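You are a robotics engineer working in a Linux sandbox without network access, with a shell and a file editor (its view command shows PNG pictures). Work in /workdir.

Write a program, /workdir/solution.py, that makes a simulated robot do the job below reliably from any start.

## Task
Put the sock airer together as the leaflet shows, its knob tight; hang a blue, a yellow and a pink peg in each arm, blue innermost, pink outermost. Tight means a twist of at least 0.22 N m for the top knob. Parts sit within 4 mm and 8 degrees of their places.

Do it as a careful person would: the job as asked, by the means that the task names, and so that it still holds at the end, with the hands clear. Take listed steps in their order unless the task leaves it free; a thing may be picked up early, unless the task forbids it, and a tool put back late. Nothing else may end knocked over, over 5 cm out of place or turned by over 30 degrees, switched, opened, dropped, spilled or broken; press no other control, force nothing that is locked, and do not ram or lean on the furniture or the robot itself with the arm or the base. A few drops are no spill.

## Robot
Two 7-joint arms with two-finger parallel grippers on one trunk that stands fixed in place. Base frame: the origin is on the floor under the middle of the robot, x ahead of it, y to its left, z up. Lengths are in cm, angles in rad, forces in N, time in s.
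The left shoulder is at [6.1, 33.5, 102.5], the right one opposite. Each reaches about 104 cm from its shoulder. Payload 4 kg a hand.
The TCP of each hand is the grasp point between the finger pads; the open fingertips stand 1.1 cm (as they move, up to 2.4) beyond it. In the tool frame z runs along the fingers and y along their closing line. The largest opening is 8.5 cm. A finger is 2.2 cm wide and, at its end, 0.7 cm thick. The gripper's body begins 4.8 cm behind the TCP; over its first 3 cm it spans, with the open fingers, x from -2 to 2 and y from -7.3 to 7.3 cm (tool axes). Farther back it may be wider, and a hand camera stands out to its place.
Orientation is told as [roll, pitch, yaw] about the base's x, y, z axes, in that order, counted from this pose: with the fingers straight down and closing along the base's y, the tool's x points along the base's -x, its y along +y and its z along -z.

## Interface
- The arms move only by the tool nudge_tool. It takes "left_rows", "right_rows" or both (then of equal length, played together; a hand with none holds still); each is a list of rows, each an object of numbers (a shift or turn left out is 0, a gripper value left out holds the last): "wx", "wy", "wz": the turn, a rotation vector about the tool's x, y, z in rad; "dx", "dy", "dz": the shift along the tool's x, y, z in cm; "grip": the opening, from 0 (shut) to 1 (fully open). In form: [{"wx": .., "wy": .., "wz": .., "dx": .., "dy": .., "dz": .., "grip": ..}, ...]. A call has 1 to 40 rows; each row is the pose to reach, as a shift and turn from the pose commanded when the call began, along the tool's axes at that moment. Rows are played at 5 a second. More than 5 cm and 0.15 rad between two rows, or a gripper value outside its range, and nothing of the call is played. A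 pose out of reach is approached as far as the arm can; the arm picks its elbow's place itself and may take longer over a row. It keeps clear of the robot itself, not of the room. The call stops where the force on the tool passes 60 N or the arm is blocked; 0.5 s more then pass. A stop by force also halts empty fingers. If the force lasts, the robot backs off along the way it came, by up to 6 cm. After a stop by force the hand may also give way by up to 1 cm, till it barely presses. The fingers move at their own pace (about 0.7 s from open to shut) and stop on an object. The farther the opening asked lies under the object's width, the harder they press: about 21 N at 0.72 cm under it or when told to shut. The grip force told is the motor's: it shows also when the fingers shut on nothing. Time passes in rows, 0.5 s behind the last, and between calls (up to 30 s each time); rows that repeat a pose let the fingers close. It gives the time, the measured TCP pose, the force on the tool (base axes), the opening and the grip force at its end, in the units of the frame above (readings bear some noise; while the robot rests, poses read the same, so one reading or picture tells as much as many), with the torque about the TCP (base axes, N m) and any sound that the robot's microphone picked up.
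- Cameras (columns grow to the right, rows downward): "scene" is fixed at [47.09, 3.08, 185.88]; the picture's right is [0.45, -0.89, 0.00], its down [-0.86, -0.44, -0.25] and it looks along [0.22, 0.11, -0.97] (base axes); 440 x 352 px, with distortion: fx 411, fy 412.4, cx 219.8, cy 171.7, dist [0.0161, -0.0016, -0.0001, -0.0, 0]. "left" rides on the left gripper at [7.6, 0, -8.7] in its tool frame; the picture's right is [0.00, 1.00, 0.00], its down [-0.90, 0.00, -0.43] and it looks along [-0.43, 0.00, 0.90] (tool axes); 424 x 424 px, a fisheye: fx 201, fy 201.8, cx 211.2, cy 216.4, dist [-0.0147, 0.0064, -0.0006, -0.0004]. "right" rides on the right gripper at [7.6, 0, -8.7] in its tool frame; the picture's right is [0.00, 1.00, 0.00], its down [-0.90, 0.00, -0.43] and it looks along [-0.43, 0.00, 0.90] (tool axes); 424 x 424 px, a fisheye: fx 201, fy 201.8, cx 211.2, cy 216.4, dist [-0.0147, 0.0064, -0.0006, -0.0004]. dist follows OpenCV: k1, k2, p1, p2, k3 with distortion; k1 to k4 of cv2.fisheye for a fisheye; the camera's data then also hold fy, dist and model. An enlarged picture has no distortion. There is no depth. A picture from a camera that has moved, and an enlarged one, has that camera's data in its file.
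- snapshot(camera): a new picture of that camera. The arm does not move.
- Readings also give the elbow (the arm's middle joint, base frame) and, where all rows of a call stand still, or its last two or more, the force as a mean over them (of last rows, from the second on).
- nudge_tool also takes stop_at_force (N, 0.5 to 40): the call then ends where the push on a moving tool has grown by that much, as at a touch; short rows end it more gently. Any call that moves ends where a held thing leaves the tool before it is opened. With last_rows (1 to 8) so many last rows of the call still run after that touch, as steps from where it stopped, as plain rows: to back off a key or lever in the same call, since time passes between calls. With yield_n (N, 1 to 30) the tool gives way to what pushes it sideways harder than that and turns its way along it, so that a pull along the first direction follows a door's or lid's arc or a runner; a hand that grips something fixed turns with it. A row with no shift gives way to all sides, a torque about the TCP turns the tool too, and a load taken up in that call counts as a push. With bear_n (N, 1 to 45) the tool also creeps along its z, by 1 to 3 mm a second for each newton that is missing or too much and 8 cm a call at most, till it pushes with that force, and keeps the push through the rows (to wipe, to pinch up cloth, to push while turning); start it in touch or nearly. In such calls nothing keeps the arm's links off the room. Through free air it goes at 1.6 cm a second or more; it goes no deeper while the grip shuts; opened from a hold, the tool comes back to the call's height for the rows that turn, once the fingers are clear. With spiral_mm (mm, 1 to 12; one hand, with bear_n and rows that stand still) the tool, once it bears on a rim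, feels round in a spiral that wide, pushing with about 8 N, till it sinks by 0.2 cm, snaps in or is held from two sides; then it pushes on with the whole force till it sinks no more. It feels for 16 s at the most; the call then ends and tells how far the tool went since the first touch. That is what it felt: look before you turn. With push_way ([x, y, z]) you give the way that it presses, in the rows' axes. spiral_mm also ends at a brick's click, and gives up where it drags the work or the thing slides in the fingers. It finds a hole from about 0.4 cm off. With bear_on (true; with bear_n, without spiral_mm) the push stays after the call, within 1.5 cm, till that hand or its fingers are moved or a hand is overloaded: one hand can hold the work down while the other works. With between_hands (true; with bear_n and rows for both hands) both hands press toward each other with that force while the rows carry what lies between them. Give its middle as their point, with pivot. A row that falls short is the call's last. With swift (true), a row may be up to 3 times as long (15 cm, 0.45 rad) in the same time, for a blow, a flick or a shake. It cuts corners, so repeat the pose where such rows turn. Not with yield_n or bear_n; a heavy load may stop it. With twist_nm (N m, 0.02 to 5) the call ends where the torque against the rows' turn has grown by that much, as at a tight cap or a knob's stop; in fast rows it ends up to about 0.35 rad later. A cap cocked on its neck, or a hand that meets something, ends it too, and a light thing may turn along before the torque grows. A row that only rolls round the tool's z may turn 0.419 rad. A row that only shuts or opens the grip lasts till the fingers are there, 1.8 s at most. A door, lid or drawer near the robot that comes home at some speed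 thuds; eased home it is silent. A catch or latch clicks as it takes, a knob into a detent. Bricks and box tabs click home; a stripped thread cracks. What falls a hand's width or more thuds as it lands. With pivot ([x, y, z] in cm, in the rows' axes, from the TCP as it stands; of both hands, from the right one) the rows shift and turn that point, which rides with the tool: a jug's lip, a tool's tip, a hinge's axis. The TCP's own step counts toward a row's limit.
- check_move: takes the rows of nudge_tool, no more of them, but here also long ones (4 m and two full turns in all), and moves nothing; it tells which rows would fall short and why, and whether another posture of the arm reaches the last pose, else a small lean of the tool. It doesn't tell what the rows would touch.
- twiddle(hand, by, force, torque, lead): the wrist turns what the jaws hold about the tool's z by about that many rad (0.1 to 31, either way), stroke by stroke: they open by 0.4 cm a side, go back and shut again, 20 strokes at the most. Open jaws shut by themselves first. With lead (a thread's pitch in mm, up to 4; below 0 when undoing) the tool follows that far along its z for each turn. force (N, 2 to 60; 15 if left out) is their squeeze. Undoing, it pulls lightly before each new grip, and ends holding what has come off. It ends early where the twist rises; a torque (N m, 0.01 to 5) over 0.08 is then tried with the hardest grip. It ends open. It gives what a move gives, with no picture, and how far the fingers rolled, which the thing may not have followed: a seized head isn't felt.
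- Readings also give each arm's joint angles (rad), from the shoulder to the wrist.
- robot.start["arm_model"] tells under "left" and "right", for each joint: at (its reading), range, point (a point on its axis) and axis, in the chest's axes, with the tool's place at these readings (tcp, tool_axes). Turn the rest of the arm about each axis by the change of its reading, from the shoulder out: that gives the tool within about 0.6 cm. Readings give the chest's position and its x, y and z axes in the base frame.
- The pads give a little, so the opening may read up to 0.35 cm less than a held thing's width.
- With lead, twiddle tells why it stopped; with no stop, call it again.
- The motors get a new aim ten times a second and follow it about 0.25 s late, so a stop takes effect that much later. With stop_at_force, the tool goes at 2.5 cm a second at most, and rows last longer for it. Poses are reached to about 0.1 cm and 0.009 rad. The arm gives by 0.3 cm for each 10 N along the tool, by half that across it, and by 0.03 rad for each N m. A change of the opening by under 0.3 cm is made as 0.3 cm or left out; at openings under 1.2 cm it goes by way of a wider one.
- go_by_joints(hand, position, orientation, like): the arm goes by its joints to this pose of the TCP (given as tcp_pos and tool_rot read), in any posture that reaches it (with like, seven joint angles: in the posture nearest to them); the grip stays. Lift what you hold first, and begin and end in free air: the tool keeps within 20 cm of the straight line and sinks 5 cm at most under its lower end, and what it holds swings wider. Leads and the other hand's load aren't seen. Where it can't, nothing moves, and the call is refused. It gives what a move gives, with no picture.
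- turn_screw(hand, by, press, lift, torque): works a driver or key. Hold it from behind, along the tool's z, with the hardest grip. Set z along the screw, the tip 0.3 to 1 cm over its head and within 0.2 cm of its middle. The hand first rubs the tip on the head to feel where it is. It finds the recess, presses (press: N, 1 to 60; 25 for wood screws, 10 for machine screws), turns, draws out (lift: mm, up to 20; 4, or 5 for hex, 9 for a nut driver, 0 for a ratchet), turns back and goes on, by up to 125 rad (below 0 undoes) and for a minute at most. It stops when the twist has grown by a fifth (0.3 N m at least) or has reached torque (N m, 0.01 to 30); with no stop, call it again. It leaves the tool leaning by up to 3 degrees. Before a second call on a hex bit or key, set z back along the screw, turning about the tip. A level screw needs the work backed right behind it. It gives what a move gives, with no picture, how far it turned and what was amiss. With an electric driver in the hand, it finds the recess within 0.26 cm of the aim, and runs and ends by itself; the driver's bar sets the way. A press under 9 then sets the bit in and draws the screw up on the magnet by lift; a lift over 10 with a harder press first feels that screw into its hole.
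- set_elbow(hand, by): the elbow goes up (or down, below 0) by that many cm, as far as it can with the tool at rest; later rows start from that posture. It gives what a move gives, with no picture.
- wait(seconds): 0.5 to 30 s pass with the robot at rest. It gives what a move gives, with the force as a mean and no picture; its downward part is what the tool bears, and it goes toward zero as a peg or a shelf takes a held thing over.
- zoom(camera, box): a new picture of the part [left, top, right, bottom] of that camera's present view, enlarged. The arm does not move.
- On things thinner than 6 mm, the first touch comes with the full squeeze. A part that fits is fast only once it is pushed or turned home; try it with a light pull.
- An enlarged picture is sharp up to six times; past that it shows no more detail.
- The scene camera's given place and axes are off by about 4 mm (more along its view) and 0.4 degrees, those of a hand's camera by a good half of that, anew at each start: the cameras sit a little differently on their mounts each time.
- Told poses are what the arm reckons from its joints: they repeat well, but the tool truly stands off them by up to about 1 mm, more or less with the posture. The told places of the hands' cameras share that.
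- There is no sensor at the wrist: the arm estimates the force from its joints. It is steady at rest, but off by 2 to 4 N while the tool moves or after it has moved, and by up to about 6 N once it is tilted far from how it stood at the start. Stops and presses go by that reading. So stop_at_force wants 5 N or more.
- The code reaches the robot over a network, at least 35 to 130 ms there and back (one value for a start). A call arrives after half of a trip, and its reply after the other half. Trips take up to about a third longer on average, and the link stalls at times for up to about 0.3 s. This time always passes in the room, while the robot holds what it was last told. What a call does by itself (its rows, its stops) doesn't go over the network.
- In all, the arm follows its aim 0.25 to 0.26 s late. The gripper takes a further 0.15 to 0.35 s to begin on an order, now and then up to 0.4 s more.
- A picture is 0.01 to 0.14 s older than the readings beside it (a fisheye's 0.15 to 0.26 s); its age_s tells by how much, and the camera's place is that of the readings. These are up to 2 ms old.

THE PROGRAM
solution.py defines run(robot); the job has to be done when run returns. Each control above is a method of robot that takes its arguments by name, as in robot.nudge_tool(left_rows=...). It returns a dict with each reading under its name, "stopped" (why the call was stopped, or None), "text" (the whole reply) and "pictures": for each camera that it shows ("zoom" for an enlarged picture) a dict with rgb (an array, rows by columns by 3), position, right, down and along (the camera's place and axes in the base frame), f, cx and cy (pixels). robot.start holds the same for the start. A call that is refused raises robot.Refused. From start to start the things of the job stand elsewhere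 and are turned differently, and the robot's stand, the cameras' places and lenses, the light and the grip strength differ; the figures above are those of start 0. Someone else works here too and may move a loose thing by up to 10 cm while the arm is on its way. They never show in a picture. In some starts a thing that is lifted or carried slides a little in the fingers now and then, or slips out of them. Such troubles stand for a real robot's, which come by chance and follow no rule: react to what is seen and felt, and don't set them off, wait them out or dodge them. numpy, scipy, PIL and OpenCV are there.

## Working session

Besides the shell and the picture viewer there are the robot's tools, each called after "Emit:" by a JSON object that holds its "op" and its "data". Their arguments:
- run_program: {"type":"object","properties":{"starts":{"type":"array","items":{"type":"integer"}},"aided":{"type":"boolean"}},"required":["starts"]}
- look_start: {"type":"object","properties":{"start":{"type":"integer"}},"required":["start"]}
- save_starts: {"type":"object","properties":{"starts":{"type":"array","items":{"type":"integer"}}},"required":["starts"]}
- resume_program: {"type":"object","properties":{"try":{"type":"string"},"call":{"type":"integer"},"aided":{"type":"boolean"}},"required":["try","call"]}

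Start 0 reads:
clock: 0.0
left_tcp_pos: [45.2, 43.47, 103.82]
left_tool_rot: [0.0, 0.0, 0.0]
left_force: [0.0, 0.0, 0.0]
left_wrist_torque: [0.0, 0.0, 0.0]
left_opening: 8.52
left_gripper_force: 0.1
left_joint angles: [0.157, 0.262, 0.55, 1.613, -0.14, 1.307, -2.728]
left_elbow: [17.19, 31.91, 142.99]
right_tcp_pos: [37.36, -4.11, 106.14]
right_tool_rot: [0.0, 0.002, 0.0]
right_force: [0.0, 0.0, 0.0]
right_wrist_torque: [0.0, 0.0, 0.0]
right_opening: 8.52
right_gripper_force: 0.1
right_joint angles: [0.634, 0.29, -0.148, 1.468, 0.042, 1.388, 2.36]
right_elbow: [15.9, -26.4, 142.8]
chest position: [-0.01, -0.02, 102.49]
chest axes: [[1.0, 0.0, 0.0], [0.0, 1.0, 0.0], [0.0, 0.0, 1.0]]
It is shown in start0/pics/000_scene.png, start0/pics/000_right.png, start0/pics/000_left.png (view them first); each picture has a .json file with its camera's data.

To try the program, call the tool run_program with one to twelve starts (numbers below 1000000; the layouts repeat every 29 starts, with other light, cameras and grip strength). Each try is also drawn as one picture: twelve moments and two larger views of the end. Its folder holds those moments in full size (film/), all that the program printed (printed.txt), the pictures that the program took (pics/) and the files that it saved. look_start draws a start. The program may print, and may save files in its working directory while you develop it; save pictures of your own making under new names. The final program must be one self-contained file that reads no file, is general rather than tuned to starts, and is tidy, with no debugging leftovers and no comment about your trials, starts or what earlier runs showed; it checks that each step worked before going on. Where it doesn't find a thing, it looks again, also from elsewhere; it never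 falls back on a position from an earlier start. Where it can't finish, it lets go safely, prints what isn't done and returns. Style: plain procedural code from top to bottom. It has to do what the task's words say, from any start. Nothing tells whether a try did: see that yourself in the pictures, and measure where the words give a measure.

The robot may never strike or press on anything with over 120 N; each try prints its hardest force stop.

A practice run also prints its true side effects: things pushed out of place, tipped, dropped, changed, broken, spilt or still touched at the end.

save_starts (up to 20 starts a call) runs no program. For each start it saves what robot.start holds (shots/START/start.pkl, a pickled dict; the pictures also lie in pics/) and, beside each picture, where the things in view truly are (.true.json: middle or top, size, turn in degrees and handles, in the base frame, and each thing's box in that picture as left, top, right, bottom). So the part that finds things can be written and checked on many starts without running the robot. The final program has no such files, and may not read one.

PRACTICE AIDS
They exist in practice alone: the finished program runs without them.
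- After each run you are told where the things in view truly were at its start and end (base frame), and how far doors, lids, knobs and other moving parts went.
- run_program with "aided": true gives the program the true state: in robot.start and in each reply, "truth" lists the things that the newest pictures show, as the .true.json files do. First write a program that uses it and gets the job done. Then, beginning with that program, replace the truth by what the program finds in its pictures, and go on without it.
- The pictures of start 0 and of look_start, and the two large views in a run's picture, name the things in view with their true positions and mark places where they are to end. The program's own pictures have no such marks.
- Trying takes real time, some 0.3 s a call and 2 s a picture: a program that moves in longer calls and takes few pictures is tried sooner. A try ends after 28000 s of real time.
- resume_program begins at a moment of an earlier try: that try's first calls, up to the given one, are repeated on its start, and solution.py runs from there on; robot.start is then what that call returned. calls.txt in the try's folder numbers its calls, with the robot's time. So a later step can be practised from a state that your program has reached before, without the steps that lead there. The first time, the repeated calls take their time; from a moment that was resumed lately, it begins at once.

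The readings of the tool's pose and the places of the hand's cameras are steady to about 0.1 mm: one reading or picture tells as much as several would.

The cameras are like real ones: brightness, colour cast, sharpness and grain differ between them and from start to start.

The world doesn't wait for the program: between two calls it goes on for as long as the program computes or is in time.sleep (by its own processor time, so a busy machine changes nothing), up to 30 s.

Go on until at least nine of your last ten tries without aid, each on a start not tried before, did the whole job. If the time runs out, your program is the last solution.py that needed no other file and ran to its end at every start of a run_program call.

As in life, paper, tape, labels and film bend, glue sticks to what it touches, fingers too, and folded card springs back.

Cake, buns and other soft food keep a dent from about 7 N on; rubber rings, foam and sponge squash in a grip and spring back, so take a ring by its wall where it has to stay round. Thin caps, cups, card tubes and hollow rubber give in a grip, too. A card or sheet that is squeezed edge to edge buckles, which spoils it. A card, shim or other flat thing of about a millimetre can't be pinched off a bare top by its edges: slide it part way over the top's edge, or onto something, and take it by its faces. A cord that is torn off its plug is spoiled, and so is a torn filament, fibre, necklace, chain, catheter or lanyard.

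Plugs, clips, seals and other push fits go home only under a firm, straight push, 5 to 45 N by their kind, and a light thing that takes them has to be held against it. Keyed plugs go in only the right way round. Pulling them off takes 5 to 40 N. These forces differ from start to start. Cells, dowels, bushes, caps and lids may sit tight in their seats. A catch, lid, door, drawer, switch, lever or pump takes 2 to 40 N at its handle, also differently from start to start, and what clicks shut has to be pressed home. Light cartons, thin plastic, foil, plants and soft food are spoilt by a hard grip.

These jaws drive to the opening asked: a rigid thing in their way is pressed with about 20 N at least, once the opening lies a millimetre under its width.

```bash
cd /workdir; ls -laR . | head -50; cat start0/pics/*.json; nproc; free -g; python3 -c "import cv2, scipy, numpy; print(cv2.__version__, scipy.__version__, numpy.__version__)"
```

```text
.:
total 16
drwxr-xr-x  4 agent agent 4096 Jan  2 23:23 .
drwxr-xr-x 22 root  root  4096 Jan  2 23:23 ..
drwxr-xr-x  2 agent agent 4096 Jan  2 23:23 pics
drwxr-xr-x  3 agent agent 4096 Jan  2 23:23 start0

./pics:
total 8
drwxr-xr-x 2 agent agent 4096 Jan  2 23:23 .
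drwxr-xr-x 4 agent agent 4096 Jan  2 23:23 ..

./start0:
total 12
drwxr-xr-x 3 agent agent 4096 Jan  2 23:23 .
drwxr-xr-x 4 agent agent 4096 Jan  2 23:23 ..
drwxr-xr-x 2 agent agent 4096 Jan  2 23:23 pics

./start0/pics:
total 792
drwxr-xr-x 2 agent agent   4096 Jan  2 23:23 .
drwxr-xr-x 3 agent agent   4096 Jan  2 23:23 ..
-rw-r--r-- 1 agent agent    271 Jan  1  1970 000_left.json
-rw-r--r-- 1 agent agent 238063 Jan  1  1970 000_left.png
-rw-r--r-- 1 agent agent    271 Jan  1  1970 000_right.json
-rw-r--r-- 1 agent agent 263621 Jan  1  1970 000_right.png
-rw-r--r-- 1 agent agent    270 Jan  1  1970 000_scene.json
-rw-r--r-- 1 agent agent 280833 Jan  1  1970 000_scene.png
{"position": [37.63, 43.43, 112.54], "right": [0.0003, 1.0, 0.0005], "down": [0.9025, -0.0004, 0.4306], "along": [0.4306, 0.0003, -0.9025], "f": 201.0, "cx": 211.2, "cy": 216.4, "fy": 201.8, "dist": [-0.0147, 0.0064, -0.0006, -0.0004], "model": "fisheye", "age_s": 0.181}{"position": [29.85, -4.18, 114.81], "right": [-0.0007, 1.0, 0.0007], "down": [0.9031, 0.0003, 0.4296], "along": [0.4296, 0.0009, -0.9031], "f": 201.0, "cx": 211.2, "cy": 216.4, "fy": 201.8, "dist": [-0.0147, 0.0064, -0.0006, -0.0004], "model": "fisheye", "age_s": 0.226}{"position": [47.09, 3.08, 185.88], "right": [0.4546, -0.8907, 0.0], "down": [-0.8622, -0.44, -0.2512], "along": [0.2237, 0.1142, -0.9679], "f": 411.0, "cx": 219.8, "cy": 171.7, "fy": 412.4, "dist": [0.0161, -0.0016, -0.0001, -0.0, 0], "model": "radial", "age_s": 0.102}2
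               total        used        free      shared  buff/cache   available
Mem:               3           0           3           0           0           3
Swap:              0           0           0
4.12.0 1.16.1 2.3.5
```

View /workdir/start0/pics/000_scene.png

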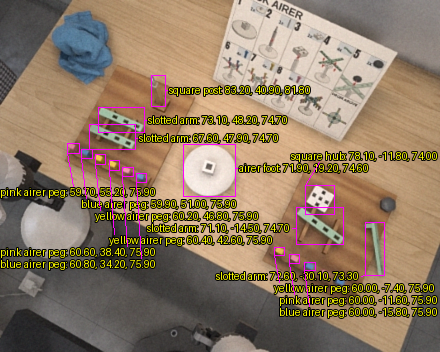

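View /workdir/start0/pics/000_right.png

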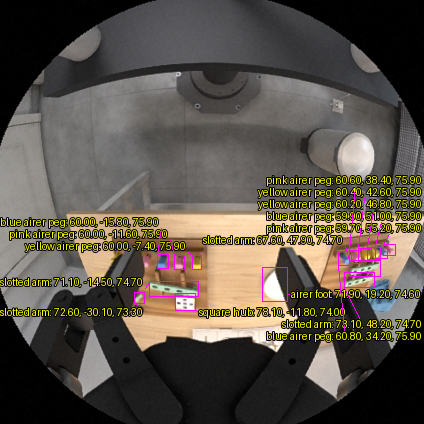

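View /workdir/start0/pics/000_left.png

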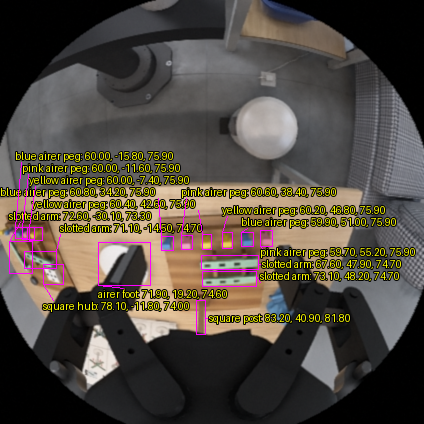

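Emit:
{"op": "save_starts", "data": {"starts": [0,1,2,3,4,5,6,7,8,9,10,11,12,13,14,15,16,17,18,19]}}

```text
shots/0: start.pkl, pics/000_scene.true.json, pics/000_right.true.json, pics/000_left.true.json
shots/1: start.pkl, pics/000_scene.true.json, pics/000_right.true.json, pics/000_left.true.json
shots/2: start.pkl, pics/000_scene.true.json, pics/000_right.true.json, pics/000_left.true.json
shots/3: start.pkl, pics/000_scene.true.json, pics/000_right.true.json, pics/000_left.true.json
shots/4: start.pkl, pics/000_scene.true.json, pics/000_right.true.json, pics/000_left.true.json
shots/5: start.pkl, pics/000_scene.true.json, pics/000_right.true.json, pics/000_left.true.json
shots/6: start.pkl, pics/000_scene.true.json, pics/000_right.true.json, pics/000_left.true.json
shots/7: start.pkl, pics/000_scene.true.json, pics/000_right.true.json, pics/000_left.true.json
shots/8: start.pkl, pics/000_scene.true.json, pics/000_right.true.json, pics/000_left.true.json
shots/9: start.pkl, pics/000_scene.true.json, pics/000_right.true.json, pics/000_left.true.json
shots/10: start.pkl, pics/000_scene.true.json, pics/000_right.true.json, pics/000_left.true.json
shots/11: start.pkl, pics/000_scene.true.json, pics/000_right.true.json, pics/000_left.true.json
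shots/12: start.pkl, pics/000_scene.true.json, pics/000_right.true.json, pics/000_left.true.json
shots/13: start.pkl, pics/000_scene.true.json, pics/000_right.true.json, pics/000_left.true.json
shots/14: start.pkl, pics/000_scene.true.json, pics/000_right.true.json, pics/000_left.true.json
shots/15: start.pkl, pics/000_scene.true.json, pics/000_right.true.json, pics/000_left.true.json
shots/16: start.pkl, pics/000_scene.true.json, pics/000_right.true.json, pics/000_left.true.json
shots/17: start.pkl, pics/000_scene.true.json, pics/000_right.true.json, pics/000_left.true.json
shots/18: start.pkl, pics/000_scene.true.json, pics/000_right.true.json, pics/000_left.true.json
shots/19: start.pkl, pics/000_scene.true.json, pics/000_right.true.json, pics/000_left.true.json
```

```bash
cd /workdir; ls -R shots | head -30; cat shots/0/pics/*scene*.true.json
```

```text
shots:
0
1
10
11
12
13
14
15
16
17
18
19
2
3
4
5
6
7
8
9

shots/0:
pics
start.pkl

shots/0/pics:
000_left.json
000_left.png
000_left.true.json
{"time_s": 0.0, "things": [{"name": "airer foot", "centre": [71.9, 19.2, 74.6], "size": [15.0, 15.0, 5.2], "yaw": 10.0, "tilt": 0, "foot_top_z": [72.0, 77.2], "box": [183, 144, 235, 196]}, {"name": "square post", "centre": [83.2, 40.9, 81.8], "size": [1.6, 1.6, 17.9], "yaw": -87.0, "tilt": 0, "foot_top_z": [72.9, 90.8], "box": [151, 75, 165, 106]}, {"name": "square hub", "centre": [78.1, -11.8, 74.0], "size": [5.6, 5.6, 2.2], "yaw": -5.0, "tilt": 0, "foot_top_z": [72.9, 75.1], "box": [305, 185, 334, 214]}, {"name": "slotted arm", "centre": [67.6, 47.9, 74.7], "size": [13.6, 2.2, 2.8], "yaw": -87.0, "tilt": 0, "foot_top_z": [73.3, 76.1], "box": [89, 124, 135, 149]}, {"name": "slotted arm", "centre": [73.1, 48.2, 74.7], "size": [13.6, 2.2, 2.8], "yaw": -87.0, "tilt": 0, "foot_top_z":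 [73.3, 76.1], "box": [98, 107, 144, 132]}, {"name": "slotted arm", "centre": [71.1, -14.5, 74.7], "size": [13.6, 2.2, 2.8], "yaw": -100.0, "tilt": 0, "foot_top_z": [73.3, 76.1], "box": [296, 207, 343, 244]}, {"name": "slotted arm", "centre": [72.6, -30.1, 73.3], "size": [13.6, 2.2, 2.8], "yaw": -148.0, "tilt": 52, "foot_top_z": [70.8, 75.9], "box": [365, 222, 384, 275]}, {"name": "pink airer peg", "centre": [59.7, 55.2, 75.9], "size": [2.0, 1.4, 6.0], "yaw": -87.0, "tilt": 0, "foot_top_z": [72.9, 78.9], "box": [67, 143, 79, 153]}, {"name": "blue airer peg", "centre": [59.9, 51.0, 75.9], "size": [2.0, 1.4, 6.0], "yaw": -87.0, "tilt": 0, "foot_top_z": [72.9, 78.9], "box": [81, 149, 92, 158]}, {"name": "yellow airer peg", "centre": [60.2, 46.8, 75.9], "size": [2.0, 1.4, 6.0], "yaw": -87.0, "tilt": 0, "foot_top_z": [72.9, 78.9], "box": [95, 154, 105, 164]}, {"name": "yellow airer peg", "centre": [60.4, 42.6, 75.9], "size": [2.0, 1.4, 6.0], "yaw": -87.0, "tilt": 0, "foot_top_z": [72.9, 78.9], "box": [109, 160, 119, 170]}, {"name": "pink airer peg", "centre": [60.6, 38.4, 75.9], "size": [2.0, 1.4, 6.0], "yaw": -87.0, "tilt": 0, "foot_top_z": [72.9, 78.9], "box": [122, 167, 133, 176]}, {"name": "blue airer peg", "centre": [60.8, 34.2, 75.9], "size": [2.0, 1.4, 6.0], "yaw": -87.0, "tilt": 0, "foot_top_z": [72.9, 78.9], "box": [136, 173, 146, 182]}, {"name": "yellow airer peg", "centre": [60.0, -7.4, 75.9], "size": [2.0, 1.4, 6.0], "yaw": -90.0, "tilt": 0, "foot_top_z": [72.9, 78.9], "box": [274, 247, 284, 255]}, {"name": "pink airer peg", "centre": [60.0, -11.6, 75.9], "size": [2.0, 1.4, 6.0], "yaw": -90.0, "tilt": 0, "foot_top_z": [72.9, 78.9], "box": [289, 254, 299, 263]}, {"name": "blue airer peg", "centre": [60.0, -15.8, 75.9], "size": [2.0, 1.4, 6.0], "yaw": -90.0, "tilt":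 0, "foot_top_z": [72.9, 78.9], "box": [304, 262, 315, 270]}]}
```

```bash
cd /workdir; python3 -c "
import pickle
s=pickle.load(open('shots/0/start.pkl','rb'))
for k,v in s.items():
    if k=='pictures':
        for c,p in v.items(): print(c,{a:(b if a!='rgb' else b.shape) for a,b in p.items()})
    else: print(k,repr(v))
"
python3 -c "
from PIL import Image
im=Image.open('shots/0/pics/000_scene.png'); im=im.resize((1320,1056),Image.LANCZOS); im.save('pics/a.png')
W=Image.new('RGB',(440*4,352*3))
for i in range(12):
    W.paste(Image.open(f'shots/{i+1}/pics/000_scene.png'),(440*(i%4),352*(i//4)))
W.save('pics/b.png')
"
```

```text
stopped None
text 'clock: 0.0\nleft_tcp_pos: [45.2, 43.47, 103.82]\nleft_tool_rot: [0.0, 0.0, 0.0]\nleft_force: [0.0, 0.0, 0.0]\nleft_wrist_torque: [0.0, 0.0, 0.0]\nleft_opening: 8.52\nleft_gripper_force: 0.1\nleft_joint angles: [0.157, 0.262, 0.55, 1.613, -0.14, 1.307, -2.728]\nleft_elbow: [17.19, 31.91, 142.99]\nright_tcp_pos: [37.36, -4.11, 106.14]\nright_tool_rot: [0.0, 0.002, 0.0]\nright_force: [0.0, 0.0, 0.0]\nright_wrist_torque: [0.0, 0.0, 0.0]\nright_opening: 8.52\nright_gripper_force: 0.1\nright_joint angles: [0.634, 0.29, -0.148, 1.468, 0.042, 1.388, 2.36]\nright_elbow: [15.9, -26.4, 142.8]\nchest position: [-0.01, -0.02, 102.49]\nchest axes: [[1.0, 0.0, 0.0], [0.0, 1.0, 0.0], [0.0, 0.0, 1.0]]'
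clock 0.0
left_tcp_pos [45.2, 43.47, 103.82]
left_tool_rot [0.0, 0.0, 0.0]
left_force [0.0, 0.0, 0.0]
left_wrist_torque [0.0, 0.0, 0.0]
left_opening 8.52
left_gripper_force 0.1
left_joint angles [0.157, 0.262, 0.55, 1.613, -0.14, 1.307, -2.728]
left_elbow [17.19, 31.91, 142.99]
right_tcp_pos [37.36, -4.11, 106.14]
right_tool_rot [0.0, 0.002, 0.0]
right_force [0.0, 0.0, 0.0]
right_wrist_torque [0.0, 0.0, 0.0]
right_opening 8.52
right_gripper_force 0.1
right_joint angles [0.634, 0.29, -0.148, 1.468, 0.042, 1.388, 2.36]
right_elbow [15.9, -26.4, 142.8]
chest position [-0.01, -0.02, 102.49]
chest axes [[1.0, 0.0, 0.0], [0.0, 1.0, 0.0], [0.0, 0.0, 1.0]]
scene {'position': array([ 47.09,   3.08, 185.88]), 'right': array([ 0.4546, -0.8907,  0.    ]), 'down': array([-0.8622, -0.44  , -0.2512]), 'along': array([ 0.2237,  0.1142, -0.9679]), 'f': 411.0, 'cx': 219.8, 'cy': 171.7, 'fy': 412.4, 'dist': array([ 0.0161, -0.0016, -0.0001, -0.    ,  0.    ]), 'model': 'radial', 'age_s': 0.102, 'rgb': (352, 440, 3)}
right {'position': array([ 29.85,  -4.18, 114.81]), 'right': array([-7.e-04,  1.e+00,  7.e-04]), 'down': array([9.031e-01, 3.000e-04, 4.296e-01]), 'along': array([ 4.296e-01,  9.000e-04, -9.031e-01]), 'f': 201.0, 'cx': 211.2, 'cy': 216.4, 'fy': 201.8, 'dist': array([-0.0147,  0.0064, -0.0006, -0.0004]), 'model': 'fisheye', 'age_s': 0.226, 'rgb': (424, 424, 3)}
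left {'position': array([ 37.63,  43.43, 112.54]), 'right': array([3.e-04, 1.e+00, 5.e-04]), 'down': array([ 9.025e-01, -4.000e-04,  4.306e-01]), 'along': array([ 4.306e-01,  3.000e-04, -9.025e-01]), 'f': 201.0, 'cx': 211.2, 'cy': 216.4, 'fy': 201.8, 'dist': array([-0.0147,  0.0064, -0.0006, -0.0004]), 'model': 'fisheye', 'age_s': 0.181, 'rgb': (424, 424, 3)}
arm_model {'left': {'at': [0.15725, 0.26145, 0.54943, 1.61199, -0.14015, 1.30778, -2.72778], 'range': [[-3.05433, 3.05433], [-2.19911, 2.19911], [-3.05433, 3.05433], [0.03491, 2.53073], [-3.05433, 3.05433], [-2.04204, 2.04204], [-3.05433, 3.05433]], 'point': [[6.0, 33.0, -12.84], [6.08, 33.53, 0.0], [11.56, 33.31, 20.32], [17.16, 31.87, 40.56], [35.82, 39.37, 35.05], [45.19, 43.47, 32.3], [45.2, 43.45, 15.55]], 'axis': [[0.0, 0.0, -1.0], [0.1566, 0.9877, 0.0], [0.2553, -0.0405, 0.966], [-0.3647, 0.9213, 0.135], [0.8842, 0.3881, -0.26], [-0.4019, 0.9157, 0.0001], [0.0, 0.0001, -1.0]], 'slides': [False, False, False, False, False, False, False], 'tcp': [45.2, 43.46, 1.35], 'tool_axes': [[-1.0, 0.0002, 0.0], [0.0002, 1.0, 0.0001], [0.0, 0.0001, -1.0]]}, 'right': {'at': [0.63268, 0.28972, -0.14783, 1.46852, 0.04189, 1.38684, 2.36021], 'range': [[-3.05433, 3.05433], [-2.19911, 2.19911], [-3.05433, 3.05433], [0.03491, 2.53073], [-3.05433, 3.05433], [-2.04204, 2.04204], [-3.05433, 3.05433]], 'point': [[6.0, -33.0, -12.84], [6.32, -33.43, 0.0], [11.54, -30.39, 20.16], [15.94, -26.38, 40.35], [30.03, -11.48, 36.56], [37.41, -4.13, 34.61], [37.38, -4.11, 17.87]], 'axis': [[0.0, 0.0, 1.0], [-0.5914, 0.8064, 0.0], [-0.2304, -0.169, -0.9583], [-0.6987, 0.7142, 0.0421], [-0.6973, -0.693, 0.1833], [-0.7048, 0.7094, 0.0009], [0.0009, -0.0003, 1.0]], 'slides': [False, False, False, False, False, False, False], 'tcp': [37.37, -4.11,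 3.66], 'tool_axes': [[-1.0, -0.0007, 0.0009], [-0.0007, 1.0, 0.0003], [-0.0009, 0.0003, -1.0]]}}
```

View /workdir/pics/a.png

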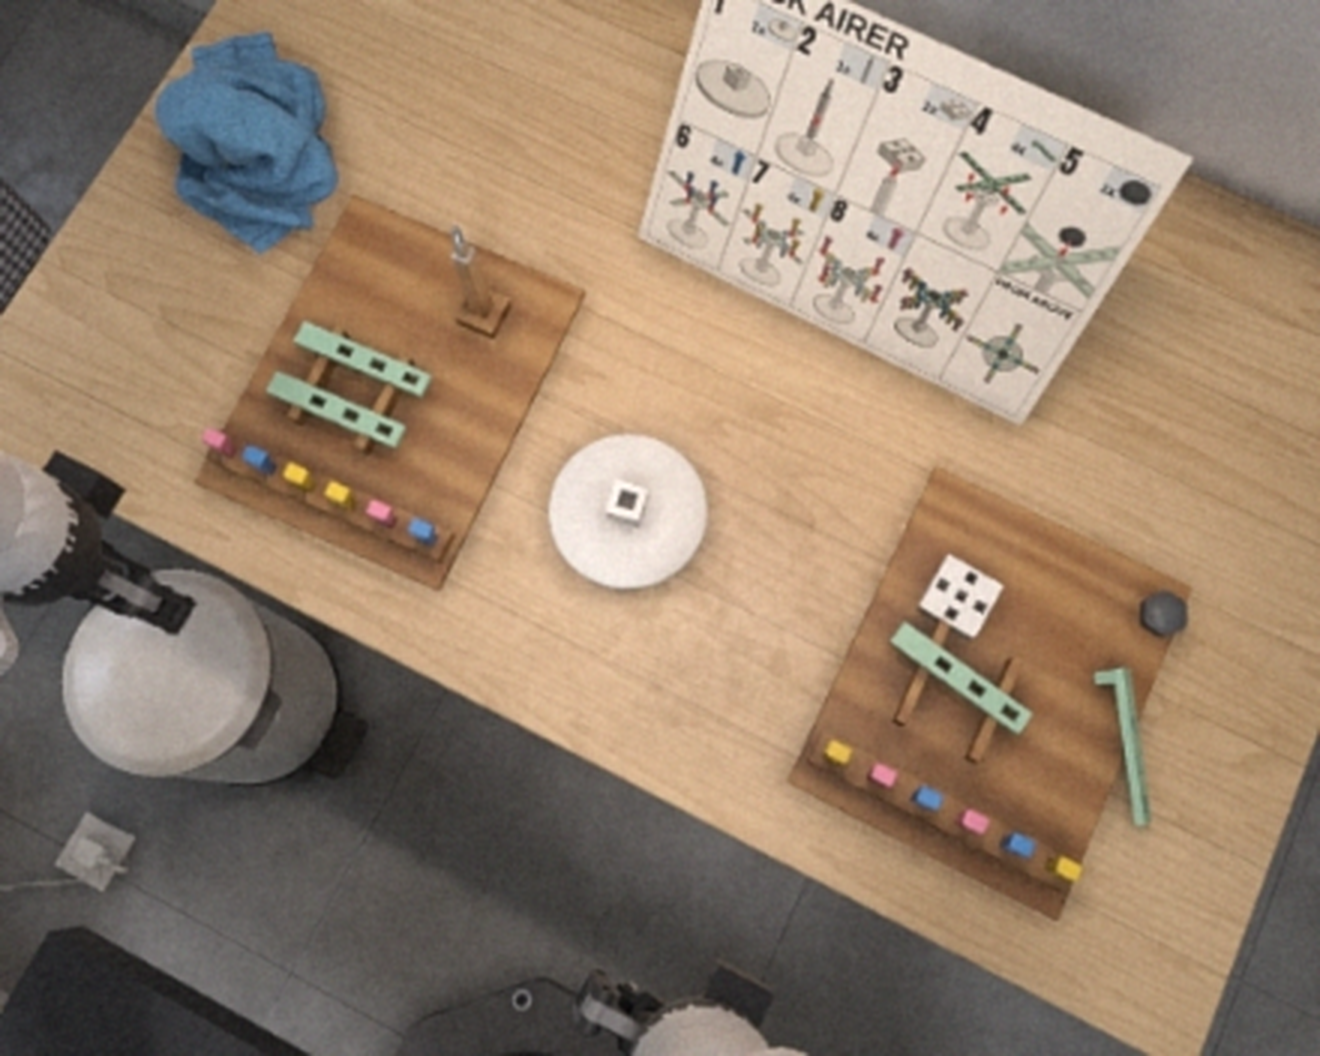

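View /workdir/pics/b.png

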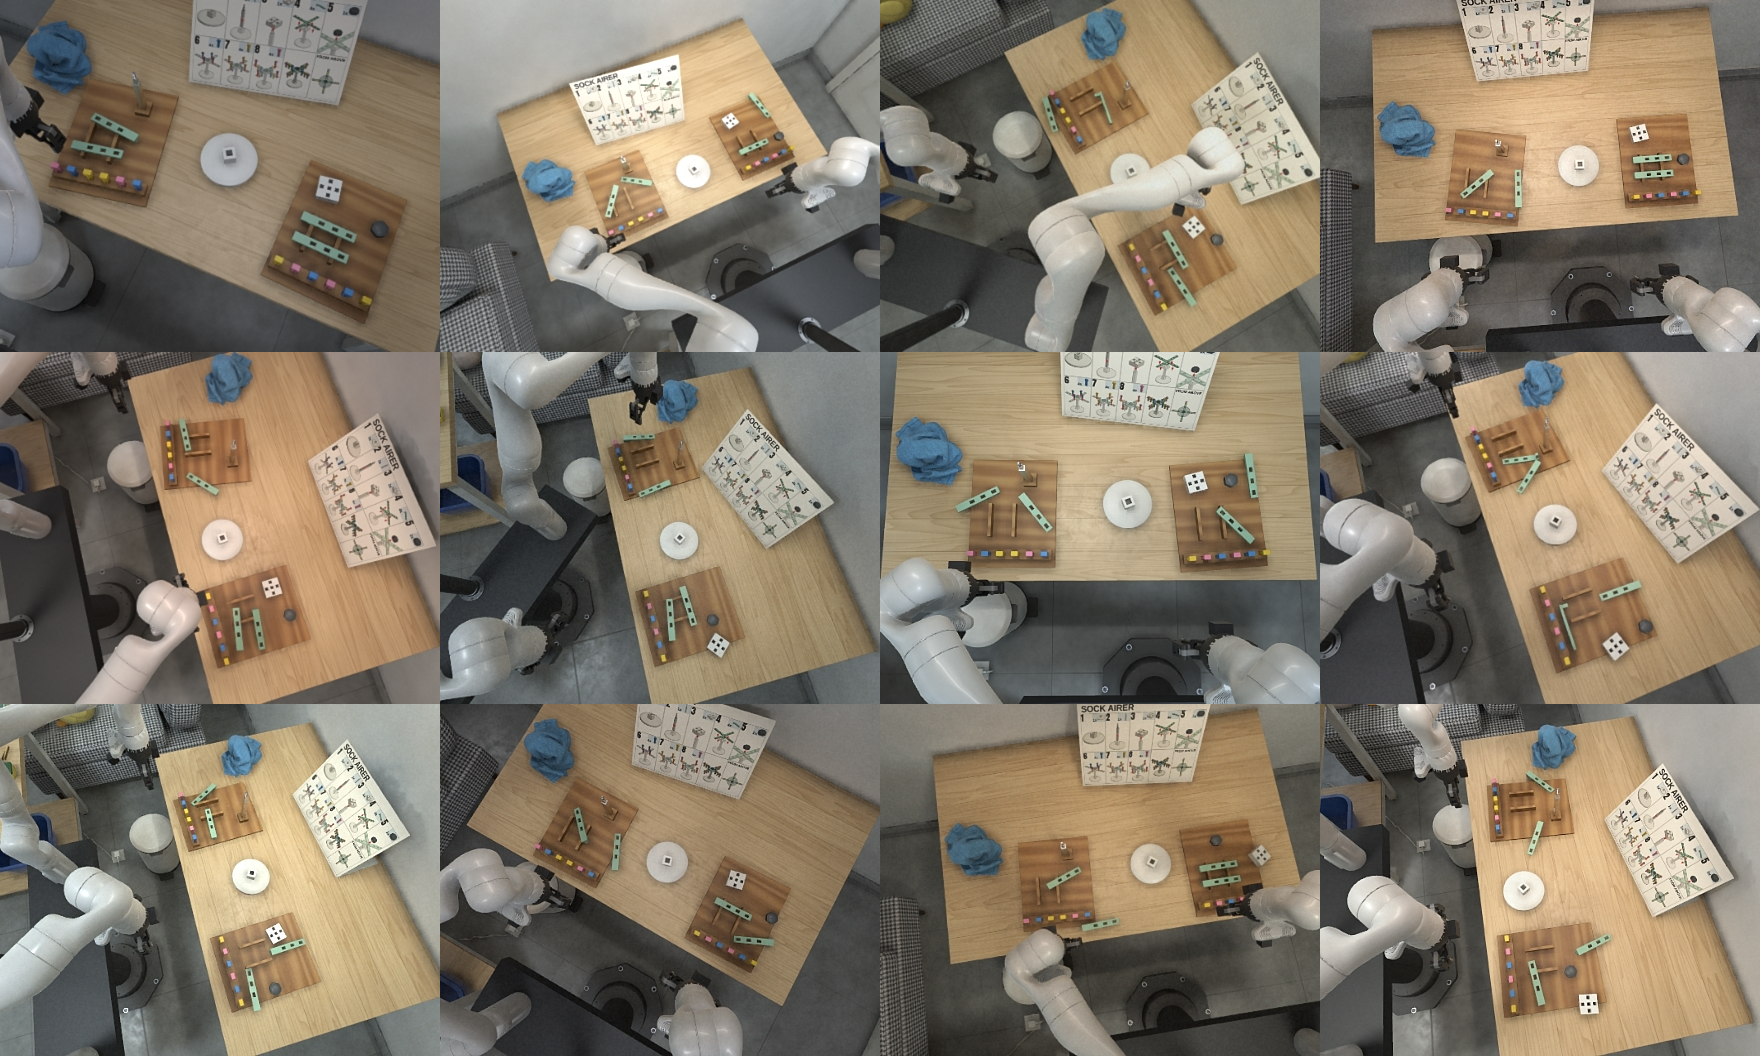

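Emit:
{"op": "save_starts", "data": {"starts": [20,21,22,23,24,25,26,27,28,29,30,31,32,33,34,35,36,37,38,39]}}

```text
shots/20: start.pkl, pics/000_scene.true.json, pics/000_right.true.json, pics/000_left.true.json
shots/21: start.pkl, pics/000_scene.true.json, pics/000_right.true.json, pics/000_left.true.json
shots/22: start.pkl, pics/000_scene.true.json, pics/000_right.true.json, pics/000_left.true.json
shots/23: start.pkl, pics/000_scene.true.json, pics/000_right.true.json, pics/000_left.true.json
shots/24: start.pkl, pics/000_scene.true.json, pics/000_right.true.json, pics/000_left.true.json
shots/25: start.pkl, pics/000_scene.true.json, pics/000_right.true.json, pics/000_left.true.json
shots/26: start.pkl, pics/000_scene.true.json, pics/000_right.true.json, pics/000_left.true.json
shots/27: start.pkl, pics/000_scene.true.json, pics/000_right.true.json, pics/000_left.true.json
shots/28: start.pkl, pics/000_scene.true.json, pics/000_right.true.json, pics/000_left.true.json
shots/29: start.pkl, pics/000_scene.true.json, pics/000_right.true.json, pics/000_left.true.json
shots/30: start.pkl, pics/000_scene.true.json, pics/000_right.true.json, pics/000_left.true.json
shots/31: start.pkl, pics/000_scene.true.json, pics/000_right.true.json, pics/000_left.true.json
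shots/32: start.pkl, pics/000_scene.true.json, pics/000_right.true.json, pics/000_left.true.json
shots/33: start.pkl, pics/000_scene.true.json, pics/000_right.true.json, pics/000_left.true.json
shots/34: start.pkl, pics/000_scene.true.json, pics/000_right.true.json, pics/000_left.true.json
shots/35: start.pkl, pics/000_scene.true.json, pics/000_right.true.json, pics/000_left.true.json
shots/36: start.pkl, pics/000_scene.true.json, pics/000_right.true.json, pics/000_left.true.json
shots/37: start.pkl, pics/000_scene.true.json, pics/000_right.true.json, pics/000_left.true.json
shots/38: start.pkl, pics/000_scene.true.json, pics/000_right.true.json, pics/000_left.true.json
shots/39: start.pkl, pics/000_scene.true.json, pics/000_right.true.json, pics/000_left.true.json
```

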